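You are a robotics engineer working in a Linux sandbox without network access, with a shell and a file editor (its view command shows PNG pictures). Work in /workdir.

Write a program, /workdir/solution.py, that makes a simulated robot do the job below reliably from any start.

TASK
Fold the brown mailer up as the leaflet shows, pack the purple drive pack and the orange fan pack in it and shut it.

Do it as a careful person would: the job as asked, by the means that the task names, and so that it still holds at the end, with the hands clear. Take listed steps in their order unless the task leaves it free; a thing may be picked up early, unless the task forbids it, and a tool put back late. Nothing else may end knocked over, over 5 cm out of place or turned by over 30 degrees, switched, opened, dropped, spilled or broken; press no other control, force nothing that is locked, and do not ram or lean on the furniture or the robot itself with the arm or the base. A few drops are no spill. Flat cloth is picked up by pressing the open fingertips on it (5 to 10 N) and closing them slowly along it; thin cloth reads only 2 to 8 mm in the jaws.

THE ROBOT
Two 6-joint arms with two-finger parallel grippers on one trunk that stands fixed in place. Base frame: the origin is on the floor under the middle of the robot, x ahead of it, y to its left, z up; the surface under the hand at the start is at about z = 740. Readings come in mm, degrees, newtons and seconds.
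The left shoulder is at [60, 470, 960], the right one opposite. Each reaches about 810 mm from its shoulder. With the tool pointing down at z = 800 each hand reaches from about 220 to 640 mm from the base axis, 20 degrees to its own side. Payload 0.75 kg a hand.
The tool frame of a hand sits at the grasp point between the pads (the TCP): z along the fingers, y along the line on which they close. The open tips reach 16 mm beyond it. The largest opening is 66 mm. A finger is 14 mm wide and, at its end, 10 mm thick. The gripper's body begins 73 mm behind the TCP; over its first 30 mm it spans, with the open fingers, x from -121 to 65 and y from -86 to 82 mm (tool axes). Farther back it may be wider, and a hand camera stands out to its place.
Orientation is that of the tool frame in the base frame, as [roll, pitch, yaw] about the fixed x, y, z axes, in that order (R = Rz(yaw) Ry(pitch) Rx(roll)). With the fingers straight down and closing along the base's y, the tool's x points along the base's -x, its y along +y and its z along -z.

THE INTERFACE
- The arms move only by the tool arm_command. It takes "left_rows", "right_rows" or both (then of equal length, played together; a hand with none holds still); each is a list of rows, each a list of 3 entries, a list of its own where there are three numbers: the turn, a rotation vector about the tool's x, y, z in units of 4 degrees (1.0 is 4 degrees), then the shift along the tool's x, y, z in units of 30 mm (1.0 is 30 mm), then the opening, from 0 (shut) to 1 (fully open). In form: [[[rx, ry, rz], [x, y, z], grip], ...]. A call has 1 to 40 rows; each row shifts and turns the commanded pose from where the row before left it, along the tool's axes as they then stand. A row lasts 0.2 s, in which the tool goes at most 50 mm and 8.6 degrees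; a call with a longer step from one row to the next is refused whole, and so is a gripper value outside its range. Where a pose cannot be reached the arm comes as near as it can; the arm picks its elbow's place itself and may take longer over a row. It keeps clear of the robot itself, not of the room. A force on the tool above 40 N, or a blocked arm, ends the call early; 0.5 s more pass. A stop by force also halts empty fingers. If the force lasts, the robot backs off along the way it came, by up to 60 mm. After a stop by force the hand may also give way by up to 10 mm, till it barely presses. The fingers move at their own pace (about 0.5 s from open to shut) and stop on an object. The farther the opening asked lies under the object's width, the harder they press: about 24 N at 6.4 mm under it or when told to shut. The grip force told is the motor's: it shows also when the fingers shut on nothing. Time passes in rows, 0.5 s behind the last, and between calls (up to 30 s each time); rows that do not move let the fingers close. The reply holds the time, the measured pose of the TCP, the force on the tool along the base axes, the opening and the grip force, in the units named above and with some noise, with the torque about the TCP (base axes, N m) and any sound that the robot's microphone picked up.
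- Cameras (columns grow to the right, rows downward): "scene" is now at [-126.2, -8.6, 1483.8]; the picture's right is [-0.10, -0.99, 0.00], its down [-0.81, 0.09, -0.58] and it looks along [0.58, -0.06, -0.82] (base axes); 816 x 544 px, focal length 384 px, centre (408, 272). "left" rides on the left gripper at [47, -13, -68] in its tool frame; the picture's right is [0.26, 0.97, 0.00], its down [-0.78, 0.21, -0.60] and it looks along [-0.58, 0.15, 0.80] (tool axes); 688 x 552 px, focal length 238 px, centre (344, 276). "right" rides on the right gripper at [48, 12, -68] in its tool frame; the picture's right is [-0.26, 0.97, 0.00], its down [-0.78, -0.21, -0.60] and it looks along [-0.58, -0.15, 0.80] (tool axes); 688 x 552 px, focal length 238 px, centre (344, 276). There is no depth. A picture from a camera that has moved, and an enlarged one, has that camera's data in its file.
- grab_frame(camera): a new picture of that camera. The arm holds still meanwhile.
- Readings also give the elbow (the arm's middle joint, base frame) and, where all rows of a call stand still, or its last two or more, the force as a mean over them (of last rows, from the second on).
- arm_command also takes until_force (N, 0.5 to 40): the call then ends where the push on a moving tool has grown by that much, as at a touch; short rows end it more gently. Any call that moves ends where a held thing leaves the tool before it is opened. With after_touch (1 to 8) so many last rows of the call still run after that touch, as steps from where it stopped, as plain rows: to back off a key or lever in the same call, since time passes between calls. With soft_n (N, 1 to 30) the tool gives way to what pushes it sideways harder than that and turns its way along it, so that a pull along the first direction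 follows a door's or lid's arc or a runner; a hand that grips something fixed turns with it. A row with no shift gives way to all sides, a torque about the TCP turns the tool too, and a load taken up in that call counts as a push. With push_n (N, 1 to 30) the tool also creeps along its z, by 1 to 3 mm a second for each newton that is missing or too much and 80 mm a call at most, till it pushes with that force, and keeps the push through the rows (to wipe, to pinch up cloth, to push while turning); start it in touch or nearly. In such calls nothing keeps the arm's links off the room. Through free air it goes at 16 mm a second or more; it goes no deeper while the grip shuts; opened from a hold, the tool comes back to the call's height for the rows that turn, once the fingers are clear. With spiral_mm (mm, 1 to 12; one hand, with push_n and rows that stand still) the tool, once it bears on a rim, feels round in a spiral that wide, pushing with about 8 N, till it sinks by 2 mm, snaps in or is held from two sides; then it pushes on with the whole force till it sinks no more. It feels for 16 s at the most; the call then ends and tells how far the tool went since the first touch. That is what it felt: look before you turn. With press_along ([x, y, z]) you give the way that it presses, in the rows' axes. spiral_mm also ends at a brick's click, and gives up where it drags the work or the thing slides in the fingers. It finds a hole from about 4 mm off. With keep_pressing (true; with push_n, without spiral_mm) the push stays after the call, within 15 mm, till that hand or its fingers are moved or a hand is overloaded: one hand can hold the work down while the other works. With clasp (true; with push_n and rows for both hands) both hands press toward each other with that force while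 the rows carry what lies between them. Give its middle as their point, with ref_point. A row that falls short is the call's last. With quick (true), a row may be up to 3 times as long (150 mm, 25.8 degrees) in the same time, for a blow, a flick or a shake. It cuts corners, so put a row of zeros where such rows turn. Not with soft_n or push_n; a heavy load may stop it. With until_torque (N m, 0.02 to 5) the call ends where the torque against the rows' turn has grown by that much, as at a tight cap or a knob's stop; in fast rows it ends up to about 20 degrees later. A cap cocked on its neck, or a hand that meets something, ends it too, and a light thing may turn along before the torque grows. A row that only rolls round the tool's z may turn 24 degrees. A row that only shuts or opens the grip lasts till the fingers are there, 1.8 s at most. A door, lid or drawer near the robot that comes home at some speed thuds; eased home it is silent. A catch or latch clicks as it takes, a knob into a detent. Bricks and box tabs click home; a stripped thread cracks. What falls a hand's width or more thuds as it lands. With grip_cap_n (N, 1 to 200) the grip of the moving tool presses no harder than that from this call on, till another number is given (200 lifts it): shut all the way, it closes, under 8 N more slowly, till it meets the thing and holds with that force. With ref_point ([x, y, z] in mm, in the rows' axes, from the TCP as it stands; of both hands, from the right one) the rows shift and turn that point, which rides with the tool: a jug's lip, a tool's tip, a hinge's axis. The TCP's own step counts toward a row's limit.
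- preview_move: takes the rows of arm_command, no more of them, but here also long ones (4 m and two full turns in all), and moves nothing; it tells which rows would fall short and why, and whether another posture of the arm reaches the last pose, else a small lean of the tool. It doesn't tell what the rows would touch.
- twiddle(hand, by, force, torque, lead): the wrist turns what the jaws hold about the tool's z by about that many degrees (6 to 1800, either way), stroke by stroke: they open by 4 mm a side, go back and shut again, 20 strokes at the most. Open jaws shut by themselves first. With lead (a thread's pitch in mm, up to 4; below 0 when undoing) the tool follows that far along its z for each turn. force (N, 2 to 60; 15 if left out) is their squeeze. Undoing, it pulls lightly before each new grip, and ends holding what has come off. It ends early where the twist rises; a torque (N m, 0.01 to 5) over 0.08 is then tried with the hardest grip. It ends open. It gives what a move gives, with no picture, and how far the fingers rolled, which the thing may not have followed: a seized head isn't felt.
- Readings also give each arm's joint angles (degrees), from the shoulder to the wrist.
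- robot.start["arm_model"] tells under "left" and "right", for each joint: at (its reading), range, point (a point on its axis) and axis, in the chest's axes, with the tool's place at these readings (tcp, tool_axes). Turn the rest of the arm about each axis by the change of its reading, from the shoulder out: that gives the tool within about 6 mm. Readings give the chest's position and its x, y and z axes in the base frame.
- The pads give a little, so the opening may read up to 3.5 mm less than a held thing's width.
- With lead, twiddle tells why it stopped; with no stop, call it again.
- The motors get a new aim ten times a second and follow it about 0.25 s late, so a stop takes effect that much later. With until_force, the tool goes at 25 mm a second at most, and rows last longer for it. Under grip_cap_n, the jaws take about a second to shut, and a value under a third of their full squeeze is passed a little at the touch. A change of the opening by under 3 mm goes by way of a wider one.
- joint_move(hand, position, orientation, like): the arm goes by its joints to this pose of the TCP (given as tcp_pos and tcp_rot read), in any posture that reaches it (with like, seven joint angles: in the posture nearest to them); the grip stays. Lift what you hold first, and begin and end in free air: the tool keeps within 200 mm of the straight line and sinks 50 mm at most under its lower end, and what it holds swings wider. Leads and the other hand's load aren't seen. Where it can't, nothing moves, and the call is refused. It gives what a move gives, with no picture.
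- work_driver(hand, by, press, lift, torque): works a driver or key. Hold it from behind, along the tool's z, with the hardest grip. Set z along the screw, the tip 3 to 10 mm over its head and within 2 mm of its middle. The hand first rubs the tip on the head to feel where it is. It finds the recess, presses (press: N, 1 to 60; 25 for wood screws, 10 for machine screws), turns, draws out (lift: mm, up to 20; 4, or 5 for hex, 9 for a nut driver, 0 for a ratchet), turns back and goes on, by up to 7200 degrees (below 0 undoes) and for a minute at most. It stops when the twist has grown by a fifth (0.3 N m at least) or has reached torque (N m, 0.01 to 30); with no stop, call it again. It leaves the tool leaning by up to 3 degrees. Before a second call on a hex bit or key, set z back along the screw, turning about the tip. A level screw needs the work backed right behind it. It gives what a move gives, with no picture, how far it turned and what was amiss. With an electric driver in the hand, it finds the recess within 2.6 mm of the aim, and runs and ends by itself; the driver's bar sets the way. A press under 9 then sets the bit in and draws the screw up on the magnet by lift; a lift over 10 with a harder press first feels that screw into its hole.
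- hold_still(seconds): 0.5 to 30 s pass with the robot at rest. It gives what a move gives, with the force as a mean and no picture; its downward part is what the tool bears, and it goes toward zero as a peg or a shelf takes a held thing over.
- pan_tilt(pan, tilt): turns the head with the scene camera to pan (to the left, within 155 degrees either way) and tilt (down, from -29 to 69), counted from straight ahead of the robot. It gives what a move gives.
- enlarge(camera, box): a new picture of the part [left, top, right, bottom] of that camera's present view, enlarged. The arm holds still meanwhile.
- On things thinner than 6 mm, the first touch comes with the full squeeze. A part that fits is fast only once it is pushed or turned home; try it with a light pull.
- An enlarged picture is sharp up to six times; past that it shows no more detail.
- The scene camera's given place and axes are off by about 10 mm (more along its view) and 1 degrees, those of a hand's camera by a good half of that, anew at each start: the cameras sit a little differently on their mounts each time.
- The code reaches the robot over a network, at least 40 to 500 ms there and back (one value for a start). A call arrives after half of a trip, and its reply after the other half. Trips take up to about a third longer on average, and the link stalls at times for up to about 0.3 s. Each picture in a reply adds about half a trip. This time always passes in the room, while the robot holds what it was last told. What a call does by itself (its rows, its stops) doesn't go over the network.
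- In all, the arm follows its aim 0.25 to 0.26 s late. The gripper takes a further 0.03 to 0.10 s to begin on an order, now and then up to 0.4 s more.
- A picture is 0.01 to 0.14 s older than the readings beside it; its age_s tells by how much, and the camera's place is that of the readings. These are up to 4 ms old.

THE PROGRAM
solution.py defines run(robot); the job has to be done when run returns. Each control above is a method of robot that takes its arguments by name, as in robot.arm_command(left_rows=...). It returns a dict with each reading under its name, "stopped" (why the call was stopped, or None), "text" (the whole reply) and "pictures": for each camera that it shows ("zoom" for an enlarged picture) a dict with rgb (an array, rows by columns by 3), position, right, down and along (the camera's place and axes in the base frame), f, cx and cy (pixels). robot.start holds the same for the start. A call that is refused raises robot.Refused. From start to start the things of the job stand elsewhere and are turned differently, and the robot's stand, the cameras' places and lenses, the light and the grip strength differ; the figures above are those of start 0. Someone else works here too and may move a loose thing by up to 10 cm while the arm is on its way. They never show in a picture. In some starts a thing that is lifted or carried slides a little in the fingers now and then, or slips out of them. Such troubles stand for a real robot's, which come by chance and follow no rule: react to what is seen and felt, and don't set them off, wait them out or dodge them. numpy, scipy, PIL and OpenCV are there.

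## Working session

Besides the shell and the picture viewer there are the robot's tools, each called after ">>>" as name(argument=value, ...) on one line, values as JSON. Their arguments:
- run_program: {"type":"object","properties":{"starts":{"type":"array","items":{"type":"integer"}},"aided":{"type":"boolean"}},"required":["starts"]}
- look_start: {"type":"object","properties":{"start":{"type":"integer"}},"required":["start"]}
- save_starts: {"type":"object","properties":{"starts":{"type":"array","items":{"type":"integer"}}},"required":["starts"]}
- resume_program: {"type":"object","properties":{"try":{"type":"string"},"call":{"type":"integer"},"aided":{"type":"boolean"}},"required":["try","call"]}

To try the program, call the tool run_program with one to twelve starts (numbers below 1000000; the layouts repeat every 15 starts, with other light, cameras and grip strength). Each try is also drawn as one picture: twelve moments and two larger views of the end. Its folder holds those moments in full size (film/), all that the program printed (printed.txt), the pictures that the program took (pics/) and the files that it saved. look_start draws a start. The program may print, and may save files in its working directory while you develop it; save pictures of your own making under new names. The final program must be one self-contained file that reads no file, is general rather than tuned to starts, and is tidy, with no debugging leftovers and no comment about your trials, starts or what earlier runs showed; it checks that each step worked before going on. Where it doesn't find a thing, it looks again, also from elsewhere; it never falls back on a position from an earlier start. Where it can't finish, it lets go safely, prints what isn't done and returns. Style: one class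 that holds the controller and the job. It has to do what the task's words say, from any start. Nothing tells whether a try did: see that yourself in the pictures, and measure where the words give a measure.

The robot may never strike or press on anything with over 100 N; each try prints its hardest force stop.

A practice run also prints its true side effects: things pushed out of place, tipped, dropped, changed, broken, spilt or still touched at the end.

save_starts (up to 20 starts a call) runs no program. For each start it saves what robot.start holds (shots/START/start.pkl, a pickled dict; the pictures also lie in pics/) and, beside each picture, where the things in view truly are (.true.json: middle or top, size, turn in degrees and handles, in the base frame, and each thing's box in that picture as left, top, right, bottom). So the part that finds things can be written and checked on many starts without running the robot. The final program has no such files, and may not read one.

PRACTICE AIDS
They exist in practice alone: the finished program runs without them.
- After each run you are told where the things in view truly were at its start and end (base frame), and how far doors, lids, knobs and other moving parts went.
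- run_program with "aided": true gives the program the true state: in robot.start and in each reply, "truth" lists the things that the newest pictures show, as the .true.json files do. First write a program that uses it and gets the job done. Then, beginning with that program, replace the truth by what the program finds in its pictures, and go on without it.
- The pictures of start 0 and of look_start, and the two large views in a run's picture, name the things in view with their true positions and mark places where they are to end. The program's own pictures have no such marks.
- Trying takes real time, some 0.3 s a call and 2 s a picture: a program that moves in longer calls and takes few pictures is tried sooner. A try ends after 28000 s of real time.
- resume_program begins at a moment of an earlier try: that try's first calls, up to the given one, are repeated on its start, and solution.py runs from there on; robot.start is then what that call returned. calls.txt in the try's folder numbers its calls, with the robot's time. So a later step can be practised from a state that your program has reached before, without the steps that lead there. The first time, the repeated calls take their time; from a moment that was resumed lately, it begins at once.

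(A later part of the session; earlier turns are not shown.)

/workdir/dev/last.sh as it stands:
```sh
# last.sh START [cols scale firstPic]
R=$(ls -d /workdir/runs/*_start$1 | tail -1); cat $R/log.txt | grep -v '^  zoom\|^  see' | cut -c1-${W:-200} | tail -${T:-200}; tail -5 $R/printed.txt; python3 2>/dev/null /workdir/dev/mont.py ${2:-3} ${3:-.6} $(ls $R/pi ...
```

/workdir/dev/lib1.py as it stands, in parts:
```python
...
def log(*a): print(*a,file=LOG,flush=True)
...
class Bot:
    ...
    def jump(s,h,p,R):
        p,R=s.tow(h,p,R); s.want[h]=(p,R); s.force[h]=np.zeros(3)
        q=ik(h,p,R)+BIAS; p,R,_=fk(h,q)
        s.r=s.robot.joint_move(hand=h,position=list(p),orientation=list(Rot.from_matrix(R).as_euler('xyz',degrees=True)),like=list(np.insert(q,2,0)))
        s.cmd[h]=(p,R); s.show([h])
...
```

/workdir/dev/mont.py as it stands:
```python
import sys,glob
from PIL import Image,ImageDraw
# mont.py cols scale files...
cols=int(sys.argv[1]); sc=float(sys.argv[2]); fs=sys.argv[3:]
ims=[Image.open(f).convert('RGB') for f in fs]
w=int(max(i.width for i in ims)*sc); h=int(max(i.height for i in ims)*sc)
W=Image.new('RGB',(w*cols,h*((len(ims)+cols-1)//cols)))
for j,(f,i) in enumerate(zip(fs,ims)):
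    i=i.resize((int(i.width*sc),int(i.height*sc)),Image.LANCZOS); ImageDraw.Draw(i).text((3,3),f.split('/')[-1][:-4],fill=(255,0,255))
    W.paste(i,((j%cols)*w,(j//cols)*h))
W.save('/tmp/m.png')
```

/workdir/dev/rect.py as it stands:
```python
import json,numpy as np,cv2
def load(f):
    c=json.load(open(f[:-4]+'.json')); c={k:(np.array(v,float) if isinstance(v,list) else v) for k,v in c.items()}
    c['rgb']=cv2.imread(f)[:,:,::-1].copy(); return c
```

>>> run_program(starts=[10,8,3], aided=true)

```text
start 10: the program ran to its end; ended at 36 s after 23 calls; force stops 0; side effects: return box is still touched; return box front is still touched; picture: runs/020_start10/film.png
truly, at the start (base frame, mm): brown mailer middle [392.0, 6.0, 741.0], turned -96.0 degrees; purple drive pack middle [620.0, 278.0, 748.0], turned 66.0 degrees; brown mailer inside top [396.0, 6.0, 742.0], turned -96.0 degrees; orange fan pack middle [399.0, -386.0, 748.0], turned 79.0 degrees; brown mailer right front ear middle [306.0, -100.0, 741.0], turned to -0.0 degrees (shut 90.0, open 0.0); brown mailer right wall top middle [376.0, -147.0, 741.0], turned to -0.0 degrees (shut 90.0, open 0.0); brown mailer right inner wall middle [373.0, -177.0, 741.0], turned to -0.0 degrees (shut 90.0, open 0.0); brown mailer right outer wall middle [379.0, -117.0, 741.0], turned to -0.0 degrees (shut 90.0, open 0.0); brown mailer right back ear middle [455.0, -115.0, 741.0], turned to 0.0 degrees (shut 90.0, open 0.0); brown mailer front wall middle [316.0, 14.0, 741.0], turned to 0.0 degrees (shut 90.0, open 0.0); brown mailer back wall middle [468.0, -2.0, 741.0], turned to -0.0 degrees (shut 90.0, open 0.0); brown mailer right lid wing middle [533.0, -117.0, 741.0], turned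 to 0.0 degrees (shut 90.0, open 0.0); brown mailer lid middle [543.0, -10.0, 741.0], turned to -0.0 degrees (shut 90.0, open 0.0); brown mailer left front ear middle [330.0, 128.0, 741.0], turned to -0.0 degrees (shut 90.0, open 0.0); brown mailer left outer wall middle [405.0, 130.0, 741.0], turned to -0.0 degrees (shut 90.0, open 0.0); black adapter pack middle [603.0, -237.0, 748.0], turned -55.0 degrees
truly, at the end (base frame, mm): brown mailer middle [390.0, 4.0, 741.0], turned -96.0 degrees; purple drive pack middle [620.0, 278.0, 748.0], turned 66.0 degrees; brown mailer inside top [394.0, 4.0, 742.0], turned -96.0 degrees; orange fan pack middle [399.0, -386.0, 748.0], turned 79.0 degrees; brown mailer front wall middle [318.0, 12.0, 756.0], turned to 32.2 degrees (shut 90.0, open 0.0); brown mailer back wall middle [466.0, -5.0, 741.0], turned to 0.2 degrees (shut 90.0, open 0.0); brown mailer right back ear middle [451.0, -118.0, 741.0], turned to 0.3 degrees (shut 90.0, open 0.0); brown mailer right outer wall middle [376.0, -119.0, 741.0], turned to 0.1 degrees (shut 90.0, open 0.0); brown mailer left front ear middle [333.0, 126.0, 755.0], turned to 0.0 degrees (shut 90.0, open 0.0); brown mailer right wall top middle [372.0, -149.0, 741.0], turned to -0.0 degrees (shut 90.0, open 0.0); brown mailer lid middle [541.0, -13.0, 741.0], turned to -0.1 degrees (shut 90.0, open 0.0); brown mailer right front ear middle [307.0, -102.0, 755.0], turned to -0.0 degrees (shut 90.0, open 0.0); brown mailer left outer wall middle [404.0, 127.0, 741.0], turned to 0.2 degrees (shut 90.0, open 0.0); brown mailer right inner wall middle [369.0, -179.0, 741.0], turned to -0.0 degrees (shut 90.0, open 0.0); brown mailer left inner wall middle [411.0, 187.0, 741.0], turned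 to -0.0 degrees (shut 90.0, open 0.0); brown mailer left lid wing middle [554.0, 94.0, 741.0], turned to 0.0 degrees (shut 90.0, open 0.0)
truly, parts that move: brown mailer right front ear turns from 90 (shut) to 0 (open) degrees: -0 at the start, -0 to -0 on the way, -0 at the end; brown mailer right wall top turns from 90 (shut) to 0 (open) degrees: -0 at the start, -0 to -0 on the way, -0 at the end; brown mailer right inner wall turns from 90 (shut) to 0 (open) degrees: -0 at the start, -0 to -0 on the way, -0 at the end; brown mailer right outer wall turns from 90 (shut) to 0 (open) degrees: -0 at the start, -0 to 0.1 on the way, 0.1 at the end; brown mailer right back ear turns from 90 (shut) to 0 (open) degrees: 0 at the start, 0 to 0.3 on the way, 0.3 at the end; brown mailer front wall turns from 90 (shut) to 0 (open) degrees: 0 at the start, 0 to 32.2 on the way, 32.2 at the end; brown mailer back wall turns from 90 (shut) to 0 (open) degrees: -0 at the start, -0 to 0.2 on the way, 0.2 at the end; brown mailer right lid wing turns from 90 (shut) to 0 (open) degrees: 0 at the start, 0 to 0 on the way, 0 at the end

start 8: the program ran to its end; ended at 25 s after 19 calls; force stops 1, the hardest at 40 N; side effects: none; picture: runs/020_start8/film.png
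truly, at the start (base frame, mm): brown mailer middle [330.0, -57.0, 741.0], turned -92.0 degrees; purple drive pack middle [498.0, 160.0, 748.0], turned 42.0 degrees; brown mailer inside top [334.0, -57.0, 742.0], turned -92.0 degrees; orange fan pack middle [293.0, -331.0, 748.0], turned 34.0 degrees; black adapter pack middle [422.0, -272.0, 748.0], turned -108.0 degrees; brown mailer right back ear middle [401.0, -174.0, 741.0], turned to 0.0 degrees (shut 90.0, open 0.0); brown mailer right inner wall middle [324.0, -241.0, 741.0], turned to -0.0 degrees (shut 90.0, open 0.0); brown mailer right wall top middle [325.0, -211.0, 741.0], turned to -0.0 degrees (shut 90.0, open 0.0); brown mailer right lid wing middle [479.0, -171.0, 741.0], turned to 0.0 degrees (shut 90.0, open 0.0); brown mailer right outer wall middle [326.0, -181.0, 741.0], turned to -0.0 degrees (shut 90.0, open 0.0); brown mailer left wall top middle [336.0, 97.0, 741.0], turned to -0.0 degrees (shut 90.0, open 0.0); blue processor pack middle [379.0, -420.0, 748.0], turned -99.0 degrees; brown mailer left inner wall middle [337.0, 127.0, 741.0], turned to -0.0 degrees (shut 90.0, open 0.0); brown mailer left outer wall middle [335.0, 67.0, 741.0], turned to -0.0 degrees (shut 90.0, open 0.0); brown mailer left back ear middle [409.0, 54.0, 741.0], turned to 0.0 degrees (shut 90.0, open 0.0); brown mailer left front ear middle [260.0, 60.0, 741.0], turned to -0.0 degrees (shut 90.0, open 0.0)
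truly, at the end (base frame, mm): brown mailer middle [333.0, -54.0, 741.0], turned -92.0 degrees; purple drive pack middle [498.0, 160.0, 748.0], turned 42.0 degrees; brown mailer inside top [337.0, -54.0, 742.0], turned -92.0 degrees; orange fan pack middle [293.0, -331.0, 748.0], turned 34.0 degrees; brown mailer left inner wall middle [340.0, 130.0, 741.0], turned to 0.1 degrees (shut 90.0, open 0.0); brown mailer left wall top middle [339.0, 100.0, 741.0], turned to 0.1 degrees (shut 90.0, open 0.0); brown mailer right outer wall middle [329.0, -178.0, 741.0], turned to 0.0 degrees (shut 90.0, open 0.0); brown mailer front wall middle [257.0, -51.0, 741.0], turned to 0.3 degrees (shut 90.0, open 0.0); brown mailer right front ear middle [254.0, -165.0, 741.0], turned to 0.0 degrees (shut 90.0, open 0.0); green memory pack middle [352.0, 250.0, 748.0], turned 5.0 degrees; brown mailer left outer wall middle [338.0, 70.0, 741.0], turned to 0.1 degrees (shut 90.0, open 0.0); brown mailer right wall top middle [328.0, -208.0, 741.0], turned to -0.0 degrees (shut 90.0, open 0.0); brown mailer back wall middle [410.0, -56.0, 741.0], turned to -0.1 degrees (shut 90.0, open 0.0); brown mailer right back ear middle [404.0, -171.0, 741.0], turned to 0.0 degrees (shut 90.0, open 0.0); brown mailer left front ear middle [262.0, 63.0, 741.0], turned to 0.0 degrees (shut 90.0, open 0.0); brown mailer right inner wall middle [327.0, -237.0, 741.0], turned to -0.0 degrees (shut 90.0, open 0.0)
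truly, parts that move: brown mailer right back ear turns from 90 (shut) to 0 (open) degrees: 0 at the start, 0 to 0 on the way, 0 at the end; brown mailer right inner wall turns from 90 (shut) to 0 (open) degrees: -0 at the start, -0 to -0 on the way, -0 at the end; brown mailer right wall top turns from 90 (shut) to 0 (open) degrees: -0 at the start, -0 to -0 on the way, -0 at the end; brown mailer right lid wing turns from 90 (shut) to 0 (open) degrees: 0 at the start, 0 to 0 on the way, 0 at the end; brown mailer right outer wall turns from 90 (shut) to 0 (open) degrees: -0 at the start, -0 to -0 on the way, 0 at the end; brown mailer left wall top turns from 90 (shut) to 0 (open) degrees: -0 at the start, -0 to 0.1 on the way, 0.1 at the end; brown mailer left inner wall turns from 90 (shut) to 0 (open) degrees: -0 at the start, -0 to 0.1 on the way, 0.1 at the end; brown mailer left outer wall turns from 90 (shut) to 0 (open) degrees: -0 at the start, -0 to 0.1 on the way, 0.1 at the end

start 3: the program ran to its end; ended at 95 s after 51 calls; force stops 0; side effects: return box is still touched; picture: runs/020_start3/film.png
truly, at the start (base frame, mm): brown mailer middle [366.0, -50.0, 741.0], turned -93.0 degrees; purple drive pack middle [660.0, 277.0, 748.0], turned 158.0 degrees; brown mailer inside top [370.0, -50.0, 742.0], turned -93.0 degrees; orange fan pack middle [354.0, -324.0, 748.0], turned 33.0 degrees; brown mailer right inner wall middle [355.0, -234.0, 741.0], turned to -0.0 degrees (shut 90.0, open 0.0); brown mailer right wall top middle [357.0, -204.0, 741.0], turned to -0.0 degrees (shut 90.0, open 0.0); black adapter pack middle [475.0, -244.0, 748.0], turned -115.0 degrees; brown mailer right outer wall middle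 [359.0, -174.0, 741.0], turned to -0.0 degrees (shut 90.0, open 0.0); brown mailer right back ear middle [434.0, -169.0, 741.0], turned to 0.0 degrees (shut 90.0, open 0.0); brown mailer right front ear middle [285.0, -160.0, 741.0], turned to -0.0 degrees (shut 90.0, open 0.0); brown mailer right lid wing middle [512.0, -167.0, 741.0], turned to 0.0 degrees (shut 90.0, open 0.0); blue processor pack middle [479.0, -361.0, 748.0], turned -91.0 degrees; brown mailer back wall middle [442.0, -55.0, 741.0], turned to -0.0 degrees (shut 90.0, open 0.0); brown mailer lid middle [518.0, -59.0, 741.0], turned to -0.0 degrees (shut 90.0, open 0.0); brown mailer front wall middle [290.0, -46.0, 741.0], turned to 0.0 degrees (shut 90.0, open 0.0); thumb nut middle [436.0, -477.0, 766.0], turned -90.0 degrees
truly, at the end (base frame, mm): brown mailer middle [362.0, -56.0, 741.0], turned -93.0 degrees; purple drive pack middle [660.0, 277.0, 748.0], turned 158.0 degrees; brown mailer inside top [366.0, -56.0, 742.0], turned -93.0 degrees; orange fan pack middle [354.0, -324.0, 748.0], turned 33.0 degrees; brown mailer right outer wall middle [355.0, -180.0, 741.0], turned to 0.1 degrees (shut 90.0, open 0.0); brown mailer right back ear middle [430.0, -174.0, 741.0], turned to 0.0 degrees (shut 90.0, open 0.0); brown mailer right wall top middle [354.0, -210.0, 741.0], turned to -0.0 degrees (shut 90.0, open 0.0); brown mailer left outer wall middle [369.0, 68.0, 741.0], turned to 0.1 degrees (shut 90.0, open 0.0); brown mailer front wall middle [286.0, -52.0, 741.0], turned to 0.1 degrees (shut 90.0, open 0.0); brown mailer left front ear middle [294.0, 62.0, 741.0], turned to 0.0 degrees (shut 90.0, open 0.0); brown mailer right inner wall middle [352.0, -239.0, 741.0], turned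 to -0.0 degrees (shut 90.0, open 0.0); brown mailer back wall middle [438.0, -60.0, 741.0], turned to 0.0 degrees (shut 90.0, open 0.0); brown mailer left wall top middle [370.0, 98.0, 741.0], turned to -0.0 degrees (shut 90.0, open 0.0); brown mailer left back ear middle [443.0, 54.0, 741.0], turned to 0.2 degrees (shut 90.0, open 0.0); brown mailer right front ear middle [281.0, -166.0, 741.0], turned to 0.0 degrees (shut 90.0, open 0.0); black adapter pack middle [475.0, -244.0, 748.0], turned -115.0 degrees
truly, parts that move: brown mailer right inner wall turns from 90 (shut) to 0 (open) degrees: -0 at the start, -0 to -0 on the way, -0 at the end; brown mailer right wall top turns from 90 (shut) to 0 (open) degrees: -0 at the start, -0 to -0 on the way, -0 at the end; brown mailer right outer wall turns from 90 (shut) to 0 (open) degrees: -0 at the start, -0 to 0.2 on the way, 0.1 at the end; brown mailer right back ear turns from 90 (shut) to 0 (open) degrees: 0 at the start, 0 to 0 on the way, 0 at the end; brown mailer right front ear turns from 90 (shut) to 0 (open) degrees: -0 at the start, -0 to -0 on the way, 0 at the end; brown mailer right lid wing turns from 90 (shut) to 0 (open) degrees: 0 at the start, 0 to 0.1 on the way, 0.1 at the end; brown mailer back wall turns from 90 (shut) to 0 (open) degrees: -0 at the start, -0 to 0.1 on the way, 0 at the end; brown mailer lid turns from 90 (shut) to 0 (open) degrees: -0 at the start, -0 to 0.2 on the way, -0 at the end
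```

```bash
cd /workdir; for s in 10 3 8; do echo == $s; bash dev/last.sh $s | tail -n +6; done
```

```text
== 10
#13 r [ 38. -30.   2.] e [ 1.1  0.8 -0.1] F [ 4  5 15] w 0.1 
      base[1 0 1] -96 t0
#14 l [-118.   30.   12.] e [-1.2  1.7 -0.5] F [-1  1  0] w 0.0 
touch left 3.587673909996965 steps 4
#20 l [-118.   30.    0.] e [ 0.5 -0.3 -0.1] F [ 1 -2 10] w 0.0 
      base[0 0 1] -96 t0
#23 l [-107.4   29.8   32.9] e [-1.4  0.3 -3. ] F [-6  3 -1] w 0.0 
      base[-2 -2  1] -96 t0 F=32
STOP left limit [ 69.3  34.7  96.9 -34.4  42.  178. ]
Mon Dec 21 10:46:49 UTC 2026
== 3
#9 l [70. 55.  2.] e [ 0.8  0.1 -0.4] F [ 5 -8 15] w 0.2 
      base[ 1 -1  1] -93 t0
#10 r [  70.  -151.3   12. ] e [0.1 0.1 0.1] F [-3 -3  0] w 0.0 
      base[ 0 -1  1] -93 t0
touch right -0.10940710613135705 steps 5
#17 r [  70.  -151.3   -0. ] e [-0.7 -0.1 -0.1] F [2 1 6] w 0.0 
      base[0 0 1] -93 t0
#20 r [  69.4 -143.6   26.3] e [-1.   6.4  1.3] F [ 0  0 -1] w 0.0 
      base[ 3 -9  1] -93 t0
#21 r [  69.4 -127.3   25.3] e [-0.7  1.2 -0.2] F [0 0 0] w 0.0 
#22 r [  69.4 -109.2   24.7] e [-1.4  0.3 -1.5] F [-1  0 -1] w 0.0 
#23 r [ 69.4 -80.3  11.8] e [-1.3  0.2  0.8] F [-1  0  1] w 0.0 
#25 r [  69.4 -121.3   77. ] e [ 0.6  0.7 -2.4] F [3 1 0] w 0.0 
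#29 l [-10.  40.  15.] e [-1.1  1.3 -6.3] F [ 0 -1 -2] w 0.2 
      base[0 0 1] -93 t0
touch left 2.3539982682468703 steps 6
#37 l [-10.  40.   2.] e [ 0.7 -0.4 -0.4] F [ 5 -7 13] w 0.2 
#38 r [ 78.5 -93.3  73. ] e [-0.7  0.6 -0.7] F [2 2 0] w 32.9 
      base[-1  1  1] -93 t0
#39 r [ 78.5 -93.3  23. ] e [ 0.  -1.3 -1.2] F [1 0 0] w 32.9 
#40 r [ 78.5 -93.3  23. ] e [-0.5  1.5 -2. ] F [1 2 0] w 0.0 
#42 r [ 69.2 -93.3  31.9] e [-0.5 -1.5 -4.5] F [ 2  1 -1] w 0.0 
#43 r [ 57.3 -93.3  37.1] e [-0.1 -0.4 -3.8] F [ 1  1 -1] w 0.0 
#44 r [ 44.4 -93.3  38. ] e [ 0.3  0.  -3.4] F [-1 -2  0] w 0.0 
      base[-1  2  1] -93 t0
#45 r [ 32.  -93.3  34.4] e [ 0.4  0.7 -1.8] F [ 1  3 -1] w 0.0 
#46 r [ 26.5 -93.3  31. ] e [-0.1  1.1 -1.6] F [ 2  0 -1] w 0.0 
#49 r [ 26.5 -93.3  31. ] e [-1.3 -0.1 -1.1] F [-1 -1  0] w 26.0 
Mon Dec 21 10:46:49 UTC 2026
== 8
#9 r [-10. -40.   2.] e [ 1.4  1.4 -0.2] F [ 3  5 13] w 0.0 
      base[1 1 1] -92 t0
#10 l [-22.  224.3  12. ] e [ 1.6 -1.1  1.2] F [ 0 -1  0] w 0.1 
touch left -1.0206708797708188 steps 6
#18 l [-22.  224.3   0. ] e [ 1.9 -0.9 -0. ] F [1 0 2] w 0.1 
      base[1 0 1] -92 t0
#19 r [ -8.9 -27.    1.7] e [ 1.  -8.5  0.6] F [ 0 -1  0] w 0.0 stopped in row 6 (right hand): the force on the tool passed its limit at 40 N (t
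      base[3 3 1] -92 t0
STOP stopped in row 6 (right hand): the force on the tool passed its limit at 40 N (the readings are from after the stop); the commanded pose is now the measured one
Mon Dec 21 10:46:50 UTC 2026
```

```bash
cd /workdir
cat > dev/lay.py <<'E'
import sys,json,glob; sys.path.insert(0,'/workdir/dev')
from rect import *
def truth(s):
    T={}
    for f in glob.glob(f'/workdir/shots/{s}/pics/*.true.json'):
        for t in json.load(open(f))['things']: T[t['name']]=t
    return T
if __name__=='__main__':
  ims=[]
  for s in range(15):
    c=load(f'/workdir/shots/{s}/pics/000_scene.png'); S=.36
    x,y=np.meshgrid(np.arange(800,100,-1/S),np.arange(560,-520,-1/S),indexing='ij')
    d=np.stack([x,y,0*x+742],-1)-c['position']; z=d@c['along']
    im=cv2.remap(c['rgb'],(c['cx']+c['f']*(d@c['right'])/z).astype('f4'),(c['cy']+c['f']*(d@c['down'])/z).astype('f4'),cv2.INTER_LINEAR)
    px=lambda P:np.round(np.c_[(560-P[:,1])*S,(800-P[:,0])*S]).astype('i4')
    for n,t in truth(s).items():
        if 'yaw' not in t or not(n=='brown mailer' or n.endswith('pack')): continue
        a=np.radians(t['yaw']+(90 if n=='brown mailer' else 0)); M=np.array([[np.cos(a),-np.sin(a)],[np.sin(a),np.cos(a)]])
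        if n=='brown mailer':
            H=np.array([(-104,93),(-86,137),(-50,137),(-43,211),(43,211),(50,137),(178,134),(199,87),(250,83)]); P=np.r_[H,H[::-1]*[1,-1]]
        else: P=np.array([(1,1),(1,-1),(-1,-1),(-1,1)])*np.array(t['size'][:2])/2
        cv2.polylines(im,[px(P@M.T+t['centre'][:2])],True,(255,0,0),1)
    cv2.drawMarker(im,tuple(px(np.array([[320,0]]))[0]),(0,0,255)); cv2.putText(im,str(s),(3,15),0,.5,(255,255,0),2); ims.append(im)
  ims.append(im*0); cv2.imwrite('/tmp/m.png',np.vstack([np.hstack(ims[i:i+4]) for i in range(0,16,4)])[:,:,::-1])
E
python3 dev/lay.py
```

```text
(no output)
```

View /tmp/m.png

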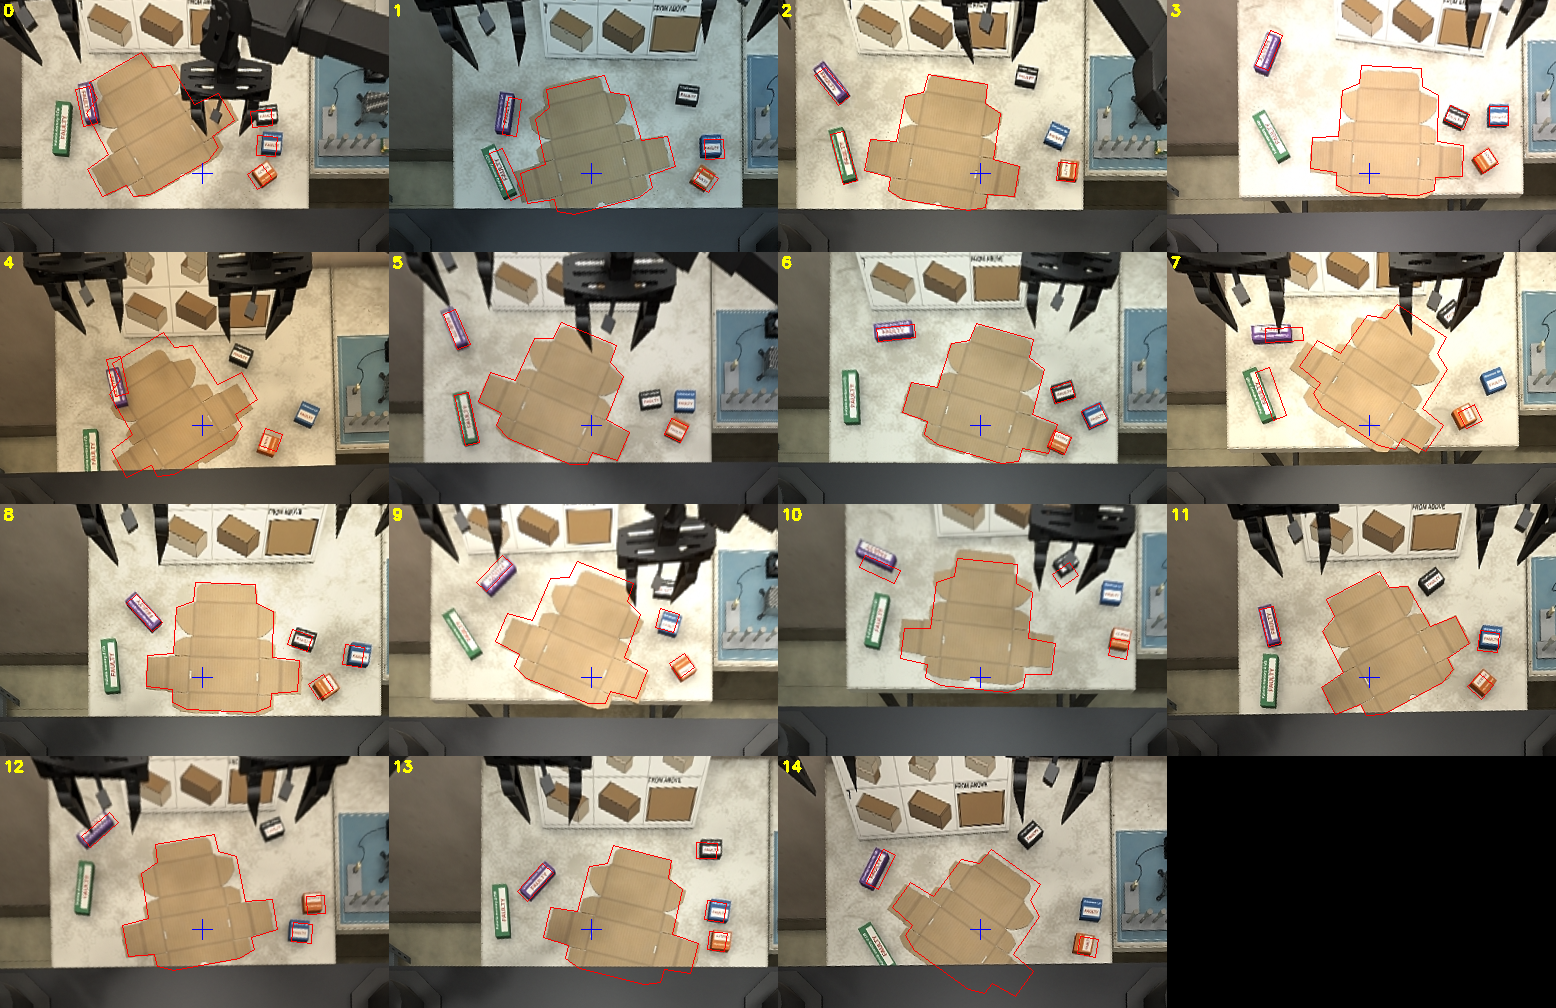

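```bash
cd /workdir; python3 - <<'E'
import sys; sys.path.insert(0,'dev')
from lay import *
np.set_printoptions(precision=2,suppress=True,linewidth=200)
def samp(c,P):
    d=P-c['position']; z=d@c['along']; x=c['cx']+c['f']*(d@c['right'])/z; y=c['cy']+c['f']*(d@c['down'])/z
    return c['rgb'][y.astype(int),x.astype(int)].astype(float)
rng=np.random.default_rng(0)
for s in range(15):
    c=load(f'shots/{s}/pics/000_scene.png'); m=truth(s)['brown mailer']; a=np.radians(m['yaw']+90); M=np.array([[np.cos(a),-np.sin(a),0],[np.sin(a),np.cos(a),0],[0,0,1]])
    A=samp(c,m['centre']+rng.uniform([-40,-70,0],[170,70,0],(300,3))@M.T); B=samp(c,m['centre']+rng.uniform([90,165,0],[250,200,0],(300,3))*np.c_[np.ones(300),rng.choice([-1,1],300),np.ones(300)]@M.T)
    f=lambda X:np.c_[np.log((X[:,0]+8)/(X[:,2]+8)),np.log((X[:,0]+8)/(X[:,1]+8))]
    r=load(f'shots/{s}/pics/000_left.png')['rgb']
    print(s,np.median(A,0),np.median(B,0),'c',np.median(f(A),0),np.median(f(B),0),'d',np.median(f(A),0)-np.median(f(B),0),'sd',np.subtract(*np.percentile(f(B),[75,25],axis=0)),'dark',np.median(c['rgb'][450:500,300:500].reshape(-1,3),0))
E
python3 dev/mont.py 5 .42 shots/{0,1,3,4,9}/pics/000_left.png shots/{0,1,3,4,9}/pics/000_right.png
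```

```text
0 [193. 159. 113.] [155.5 146.5 126. ] c [0.51 0.19] [0.18 0.05] d [0.33 0.13] sd [0.08 0.03] dark [81. 78. 74.]
1 [133. 130. 105.] [146. 162. 160.] c [0.22 0.02] [-0.09 -0.1 ] d [0.31 0.12] sd [0.02 0.01] dark [59. 69. 75.]
2 [206. 174. 124.] [231. 222. 193.] c [0.48 0.16] [0.17 0.04] d [0.31 0.12] sd [0.03 0.01] dark [84. 83. 79.]
3 [250. 209. 160.] [255. 255. 244.] c [0.43 0.18] [0.04 0.  ] d [0.39 0.18] sd [0.08 0.02] dark [102.  98.  98.]
4 [186. 146.  93.] [192. 170. 133.] c [0.65 0.23] [0.35 0.11] d [0.31 0.12] sd [0.04 0.02] dark [90. 82. 70.]
5 [175. 150. 113.] [200. 194. 179.] c [0.41 0.15] [0.1  0.02] d [0.31 0.13] sd [0.04 0.01] dark [73. 74. 75.]
6 [189.  167.5 127. ] [205. 207. 189.] c [0.38 0.11] [ 0.07 -0.01] d [0.31 0.13] sd [0.02 0.01] dark [83. 88. 88.]
7 [225.5 186.  132. ] [254. 244. 210.] c [0.51 0.18] [0.18 0.04] d [0.33 0.15] sd [0.16 0.07] dark [116. 113. 105.]
8 [215. 182. 133.] [233.5 225.  201.5] c [0.46 0.16] [0.14 0.03] d [0.32 0.12] sd [0.07 0.02] dark [90. 90. 86.]
9 [227. 191. 141.] [238.5 227.5 201. ] c [0.46 0.17] [0.16 0.04] d [0.3  0.12] sd [0.05 0.02] dark [110. 108. 104.]
10 [177. 155. 117.] [201. 200. 183.] c [0.39 0.12] [0.08 0.  ] d [0.31 0.12] sd [0.02 0.01] dark [82. 85. 86.]
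11 [189. 159. 114.] [206. 196. 172.] c [0.48 0.17] [0.16 0.04] d [0.32 0.13] sd [0.03 0.01] dark [74. 73. 70.]
12 [182. 150. 107.] [208. 194. 170.] c [0.51 0.19] [0.19 0.06] d [0.32 0.12] sd [0.02 0.01] dark [78. 76. 72.]
13 [184. 157. 116.] [217.5 212.  191.5] c [0.44 0.15] [0.12 0.02] d [0.32 0.13] sd [0.04 0.02] dark [82. 82. 81.]
14 [178. 150. 110.] [182.  173.  154.5] c [0.45 0.16] [0.15 0.04] d [0.3  0.12] sd [0.03 0.01] dark [81. 80. 78.]
```

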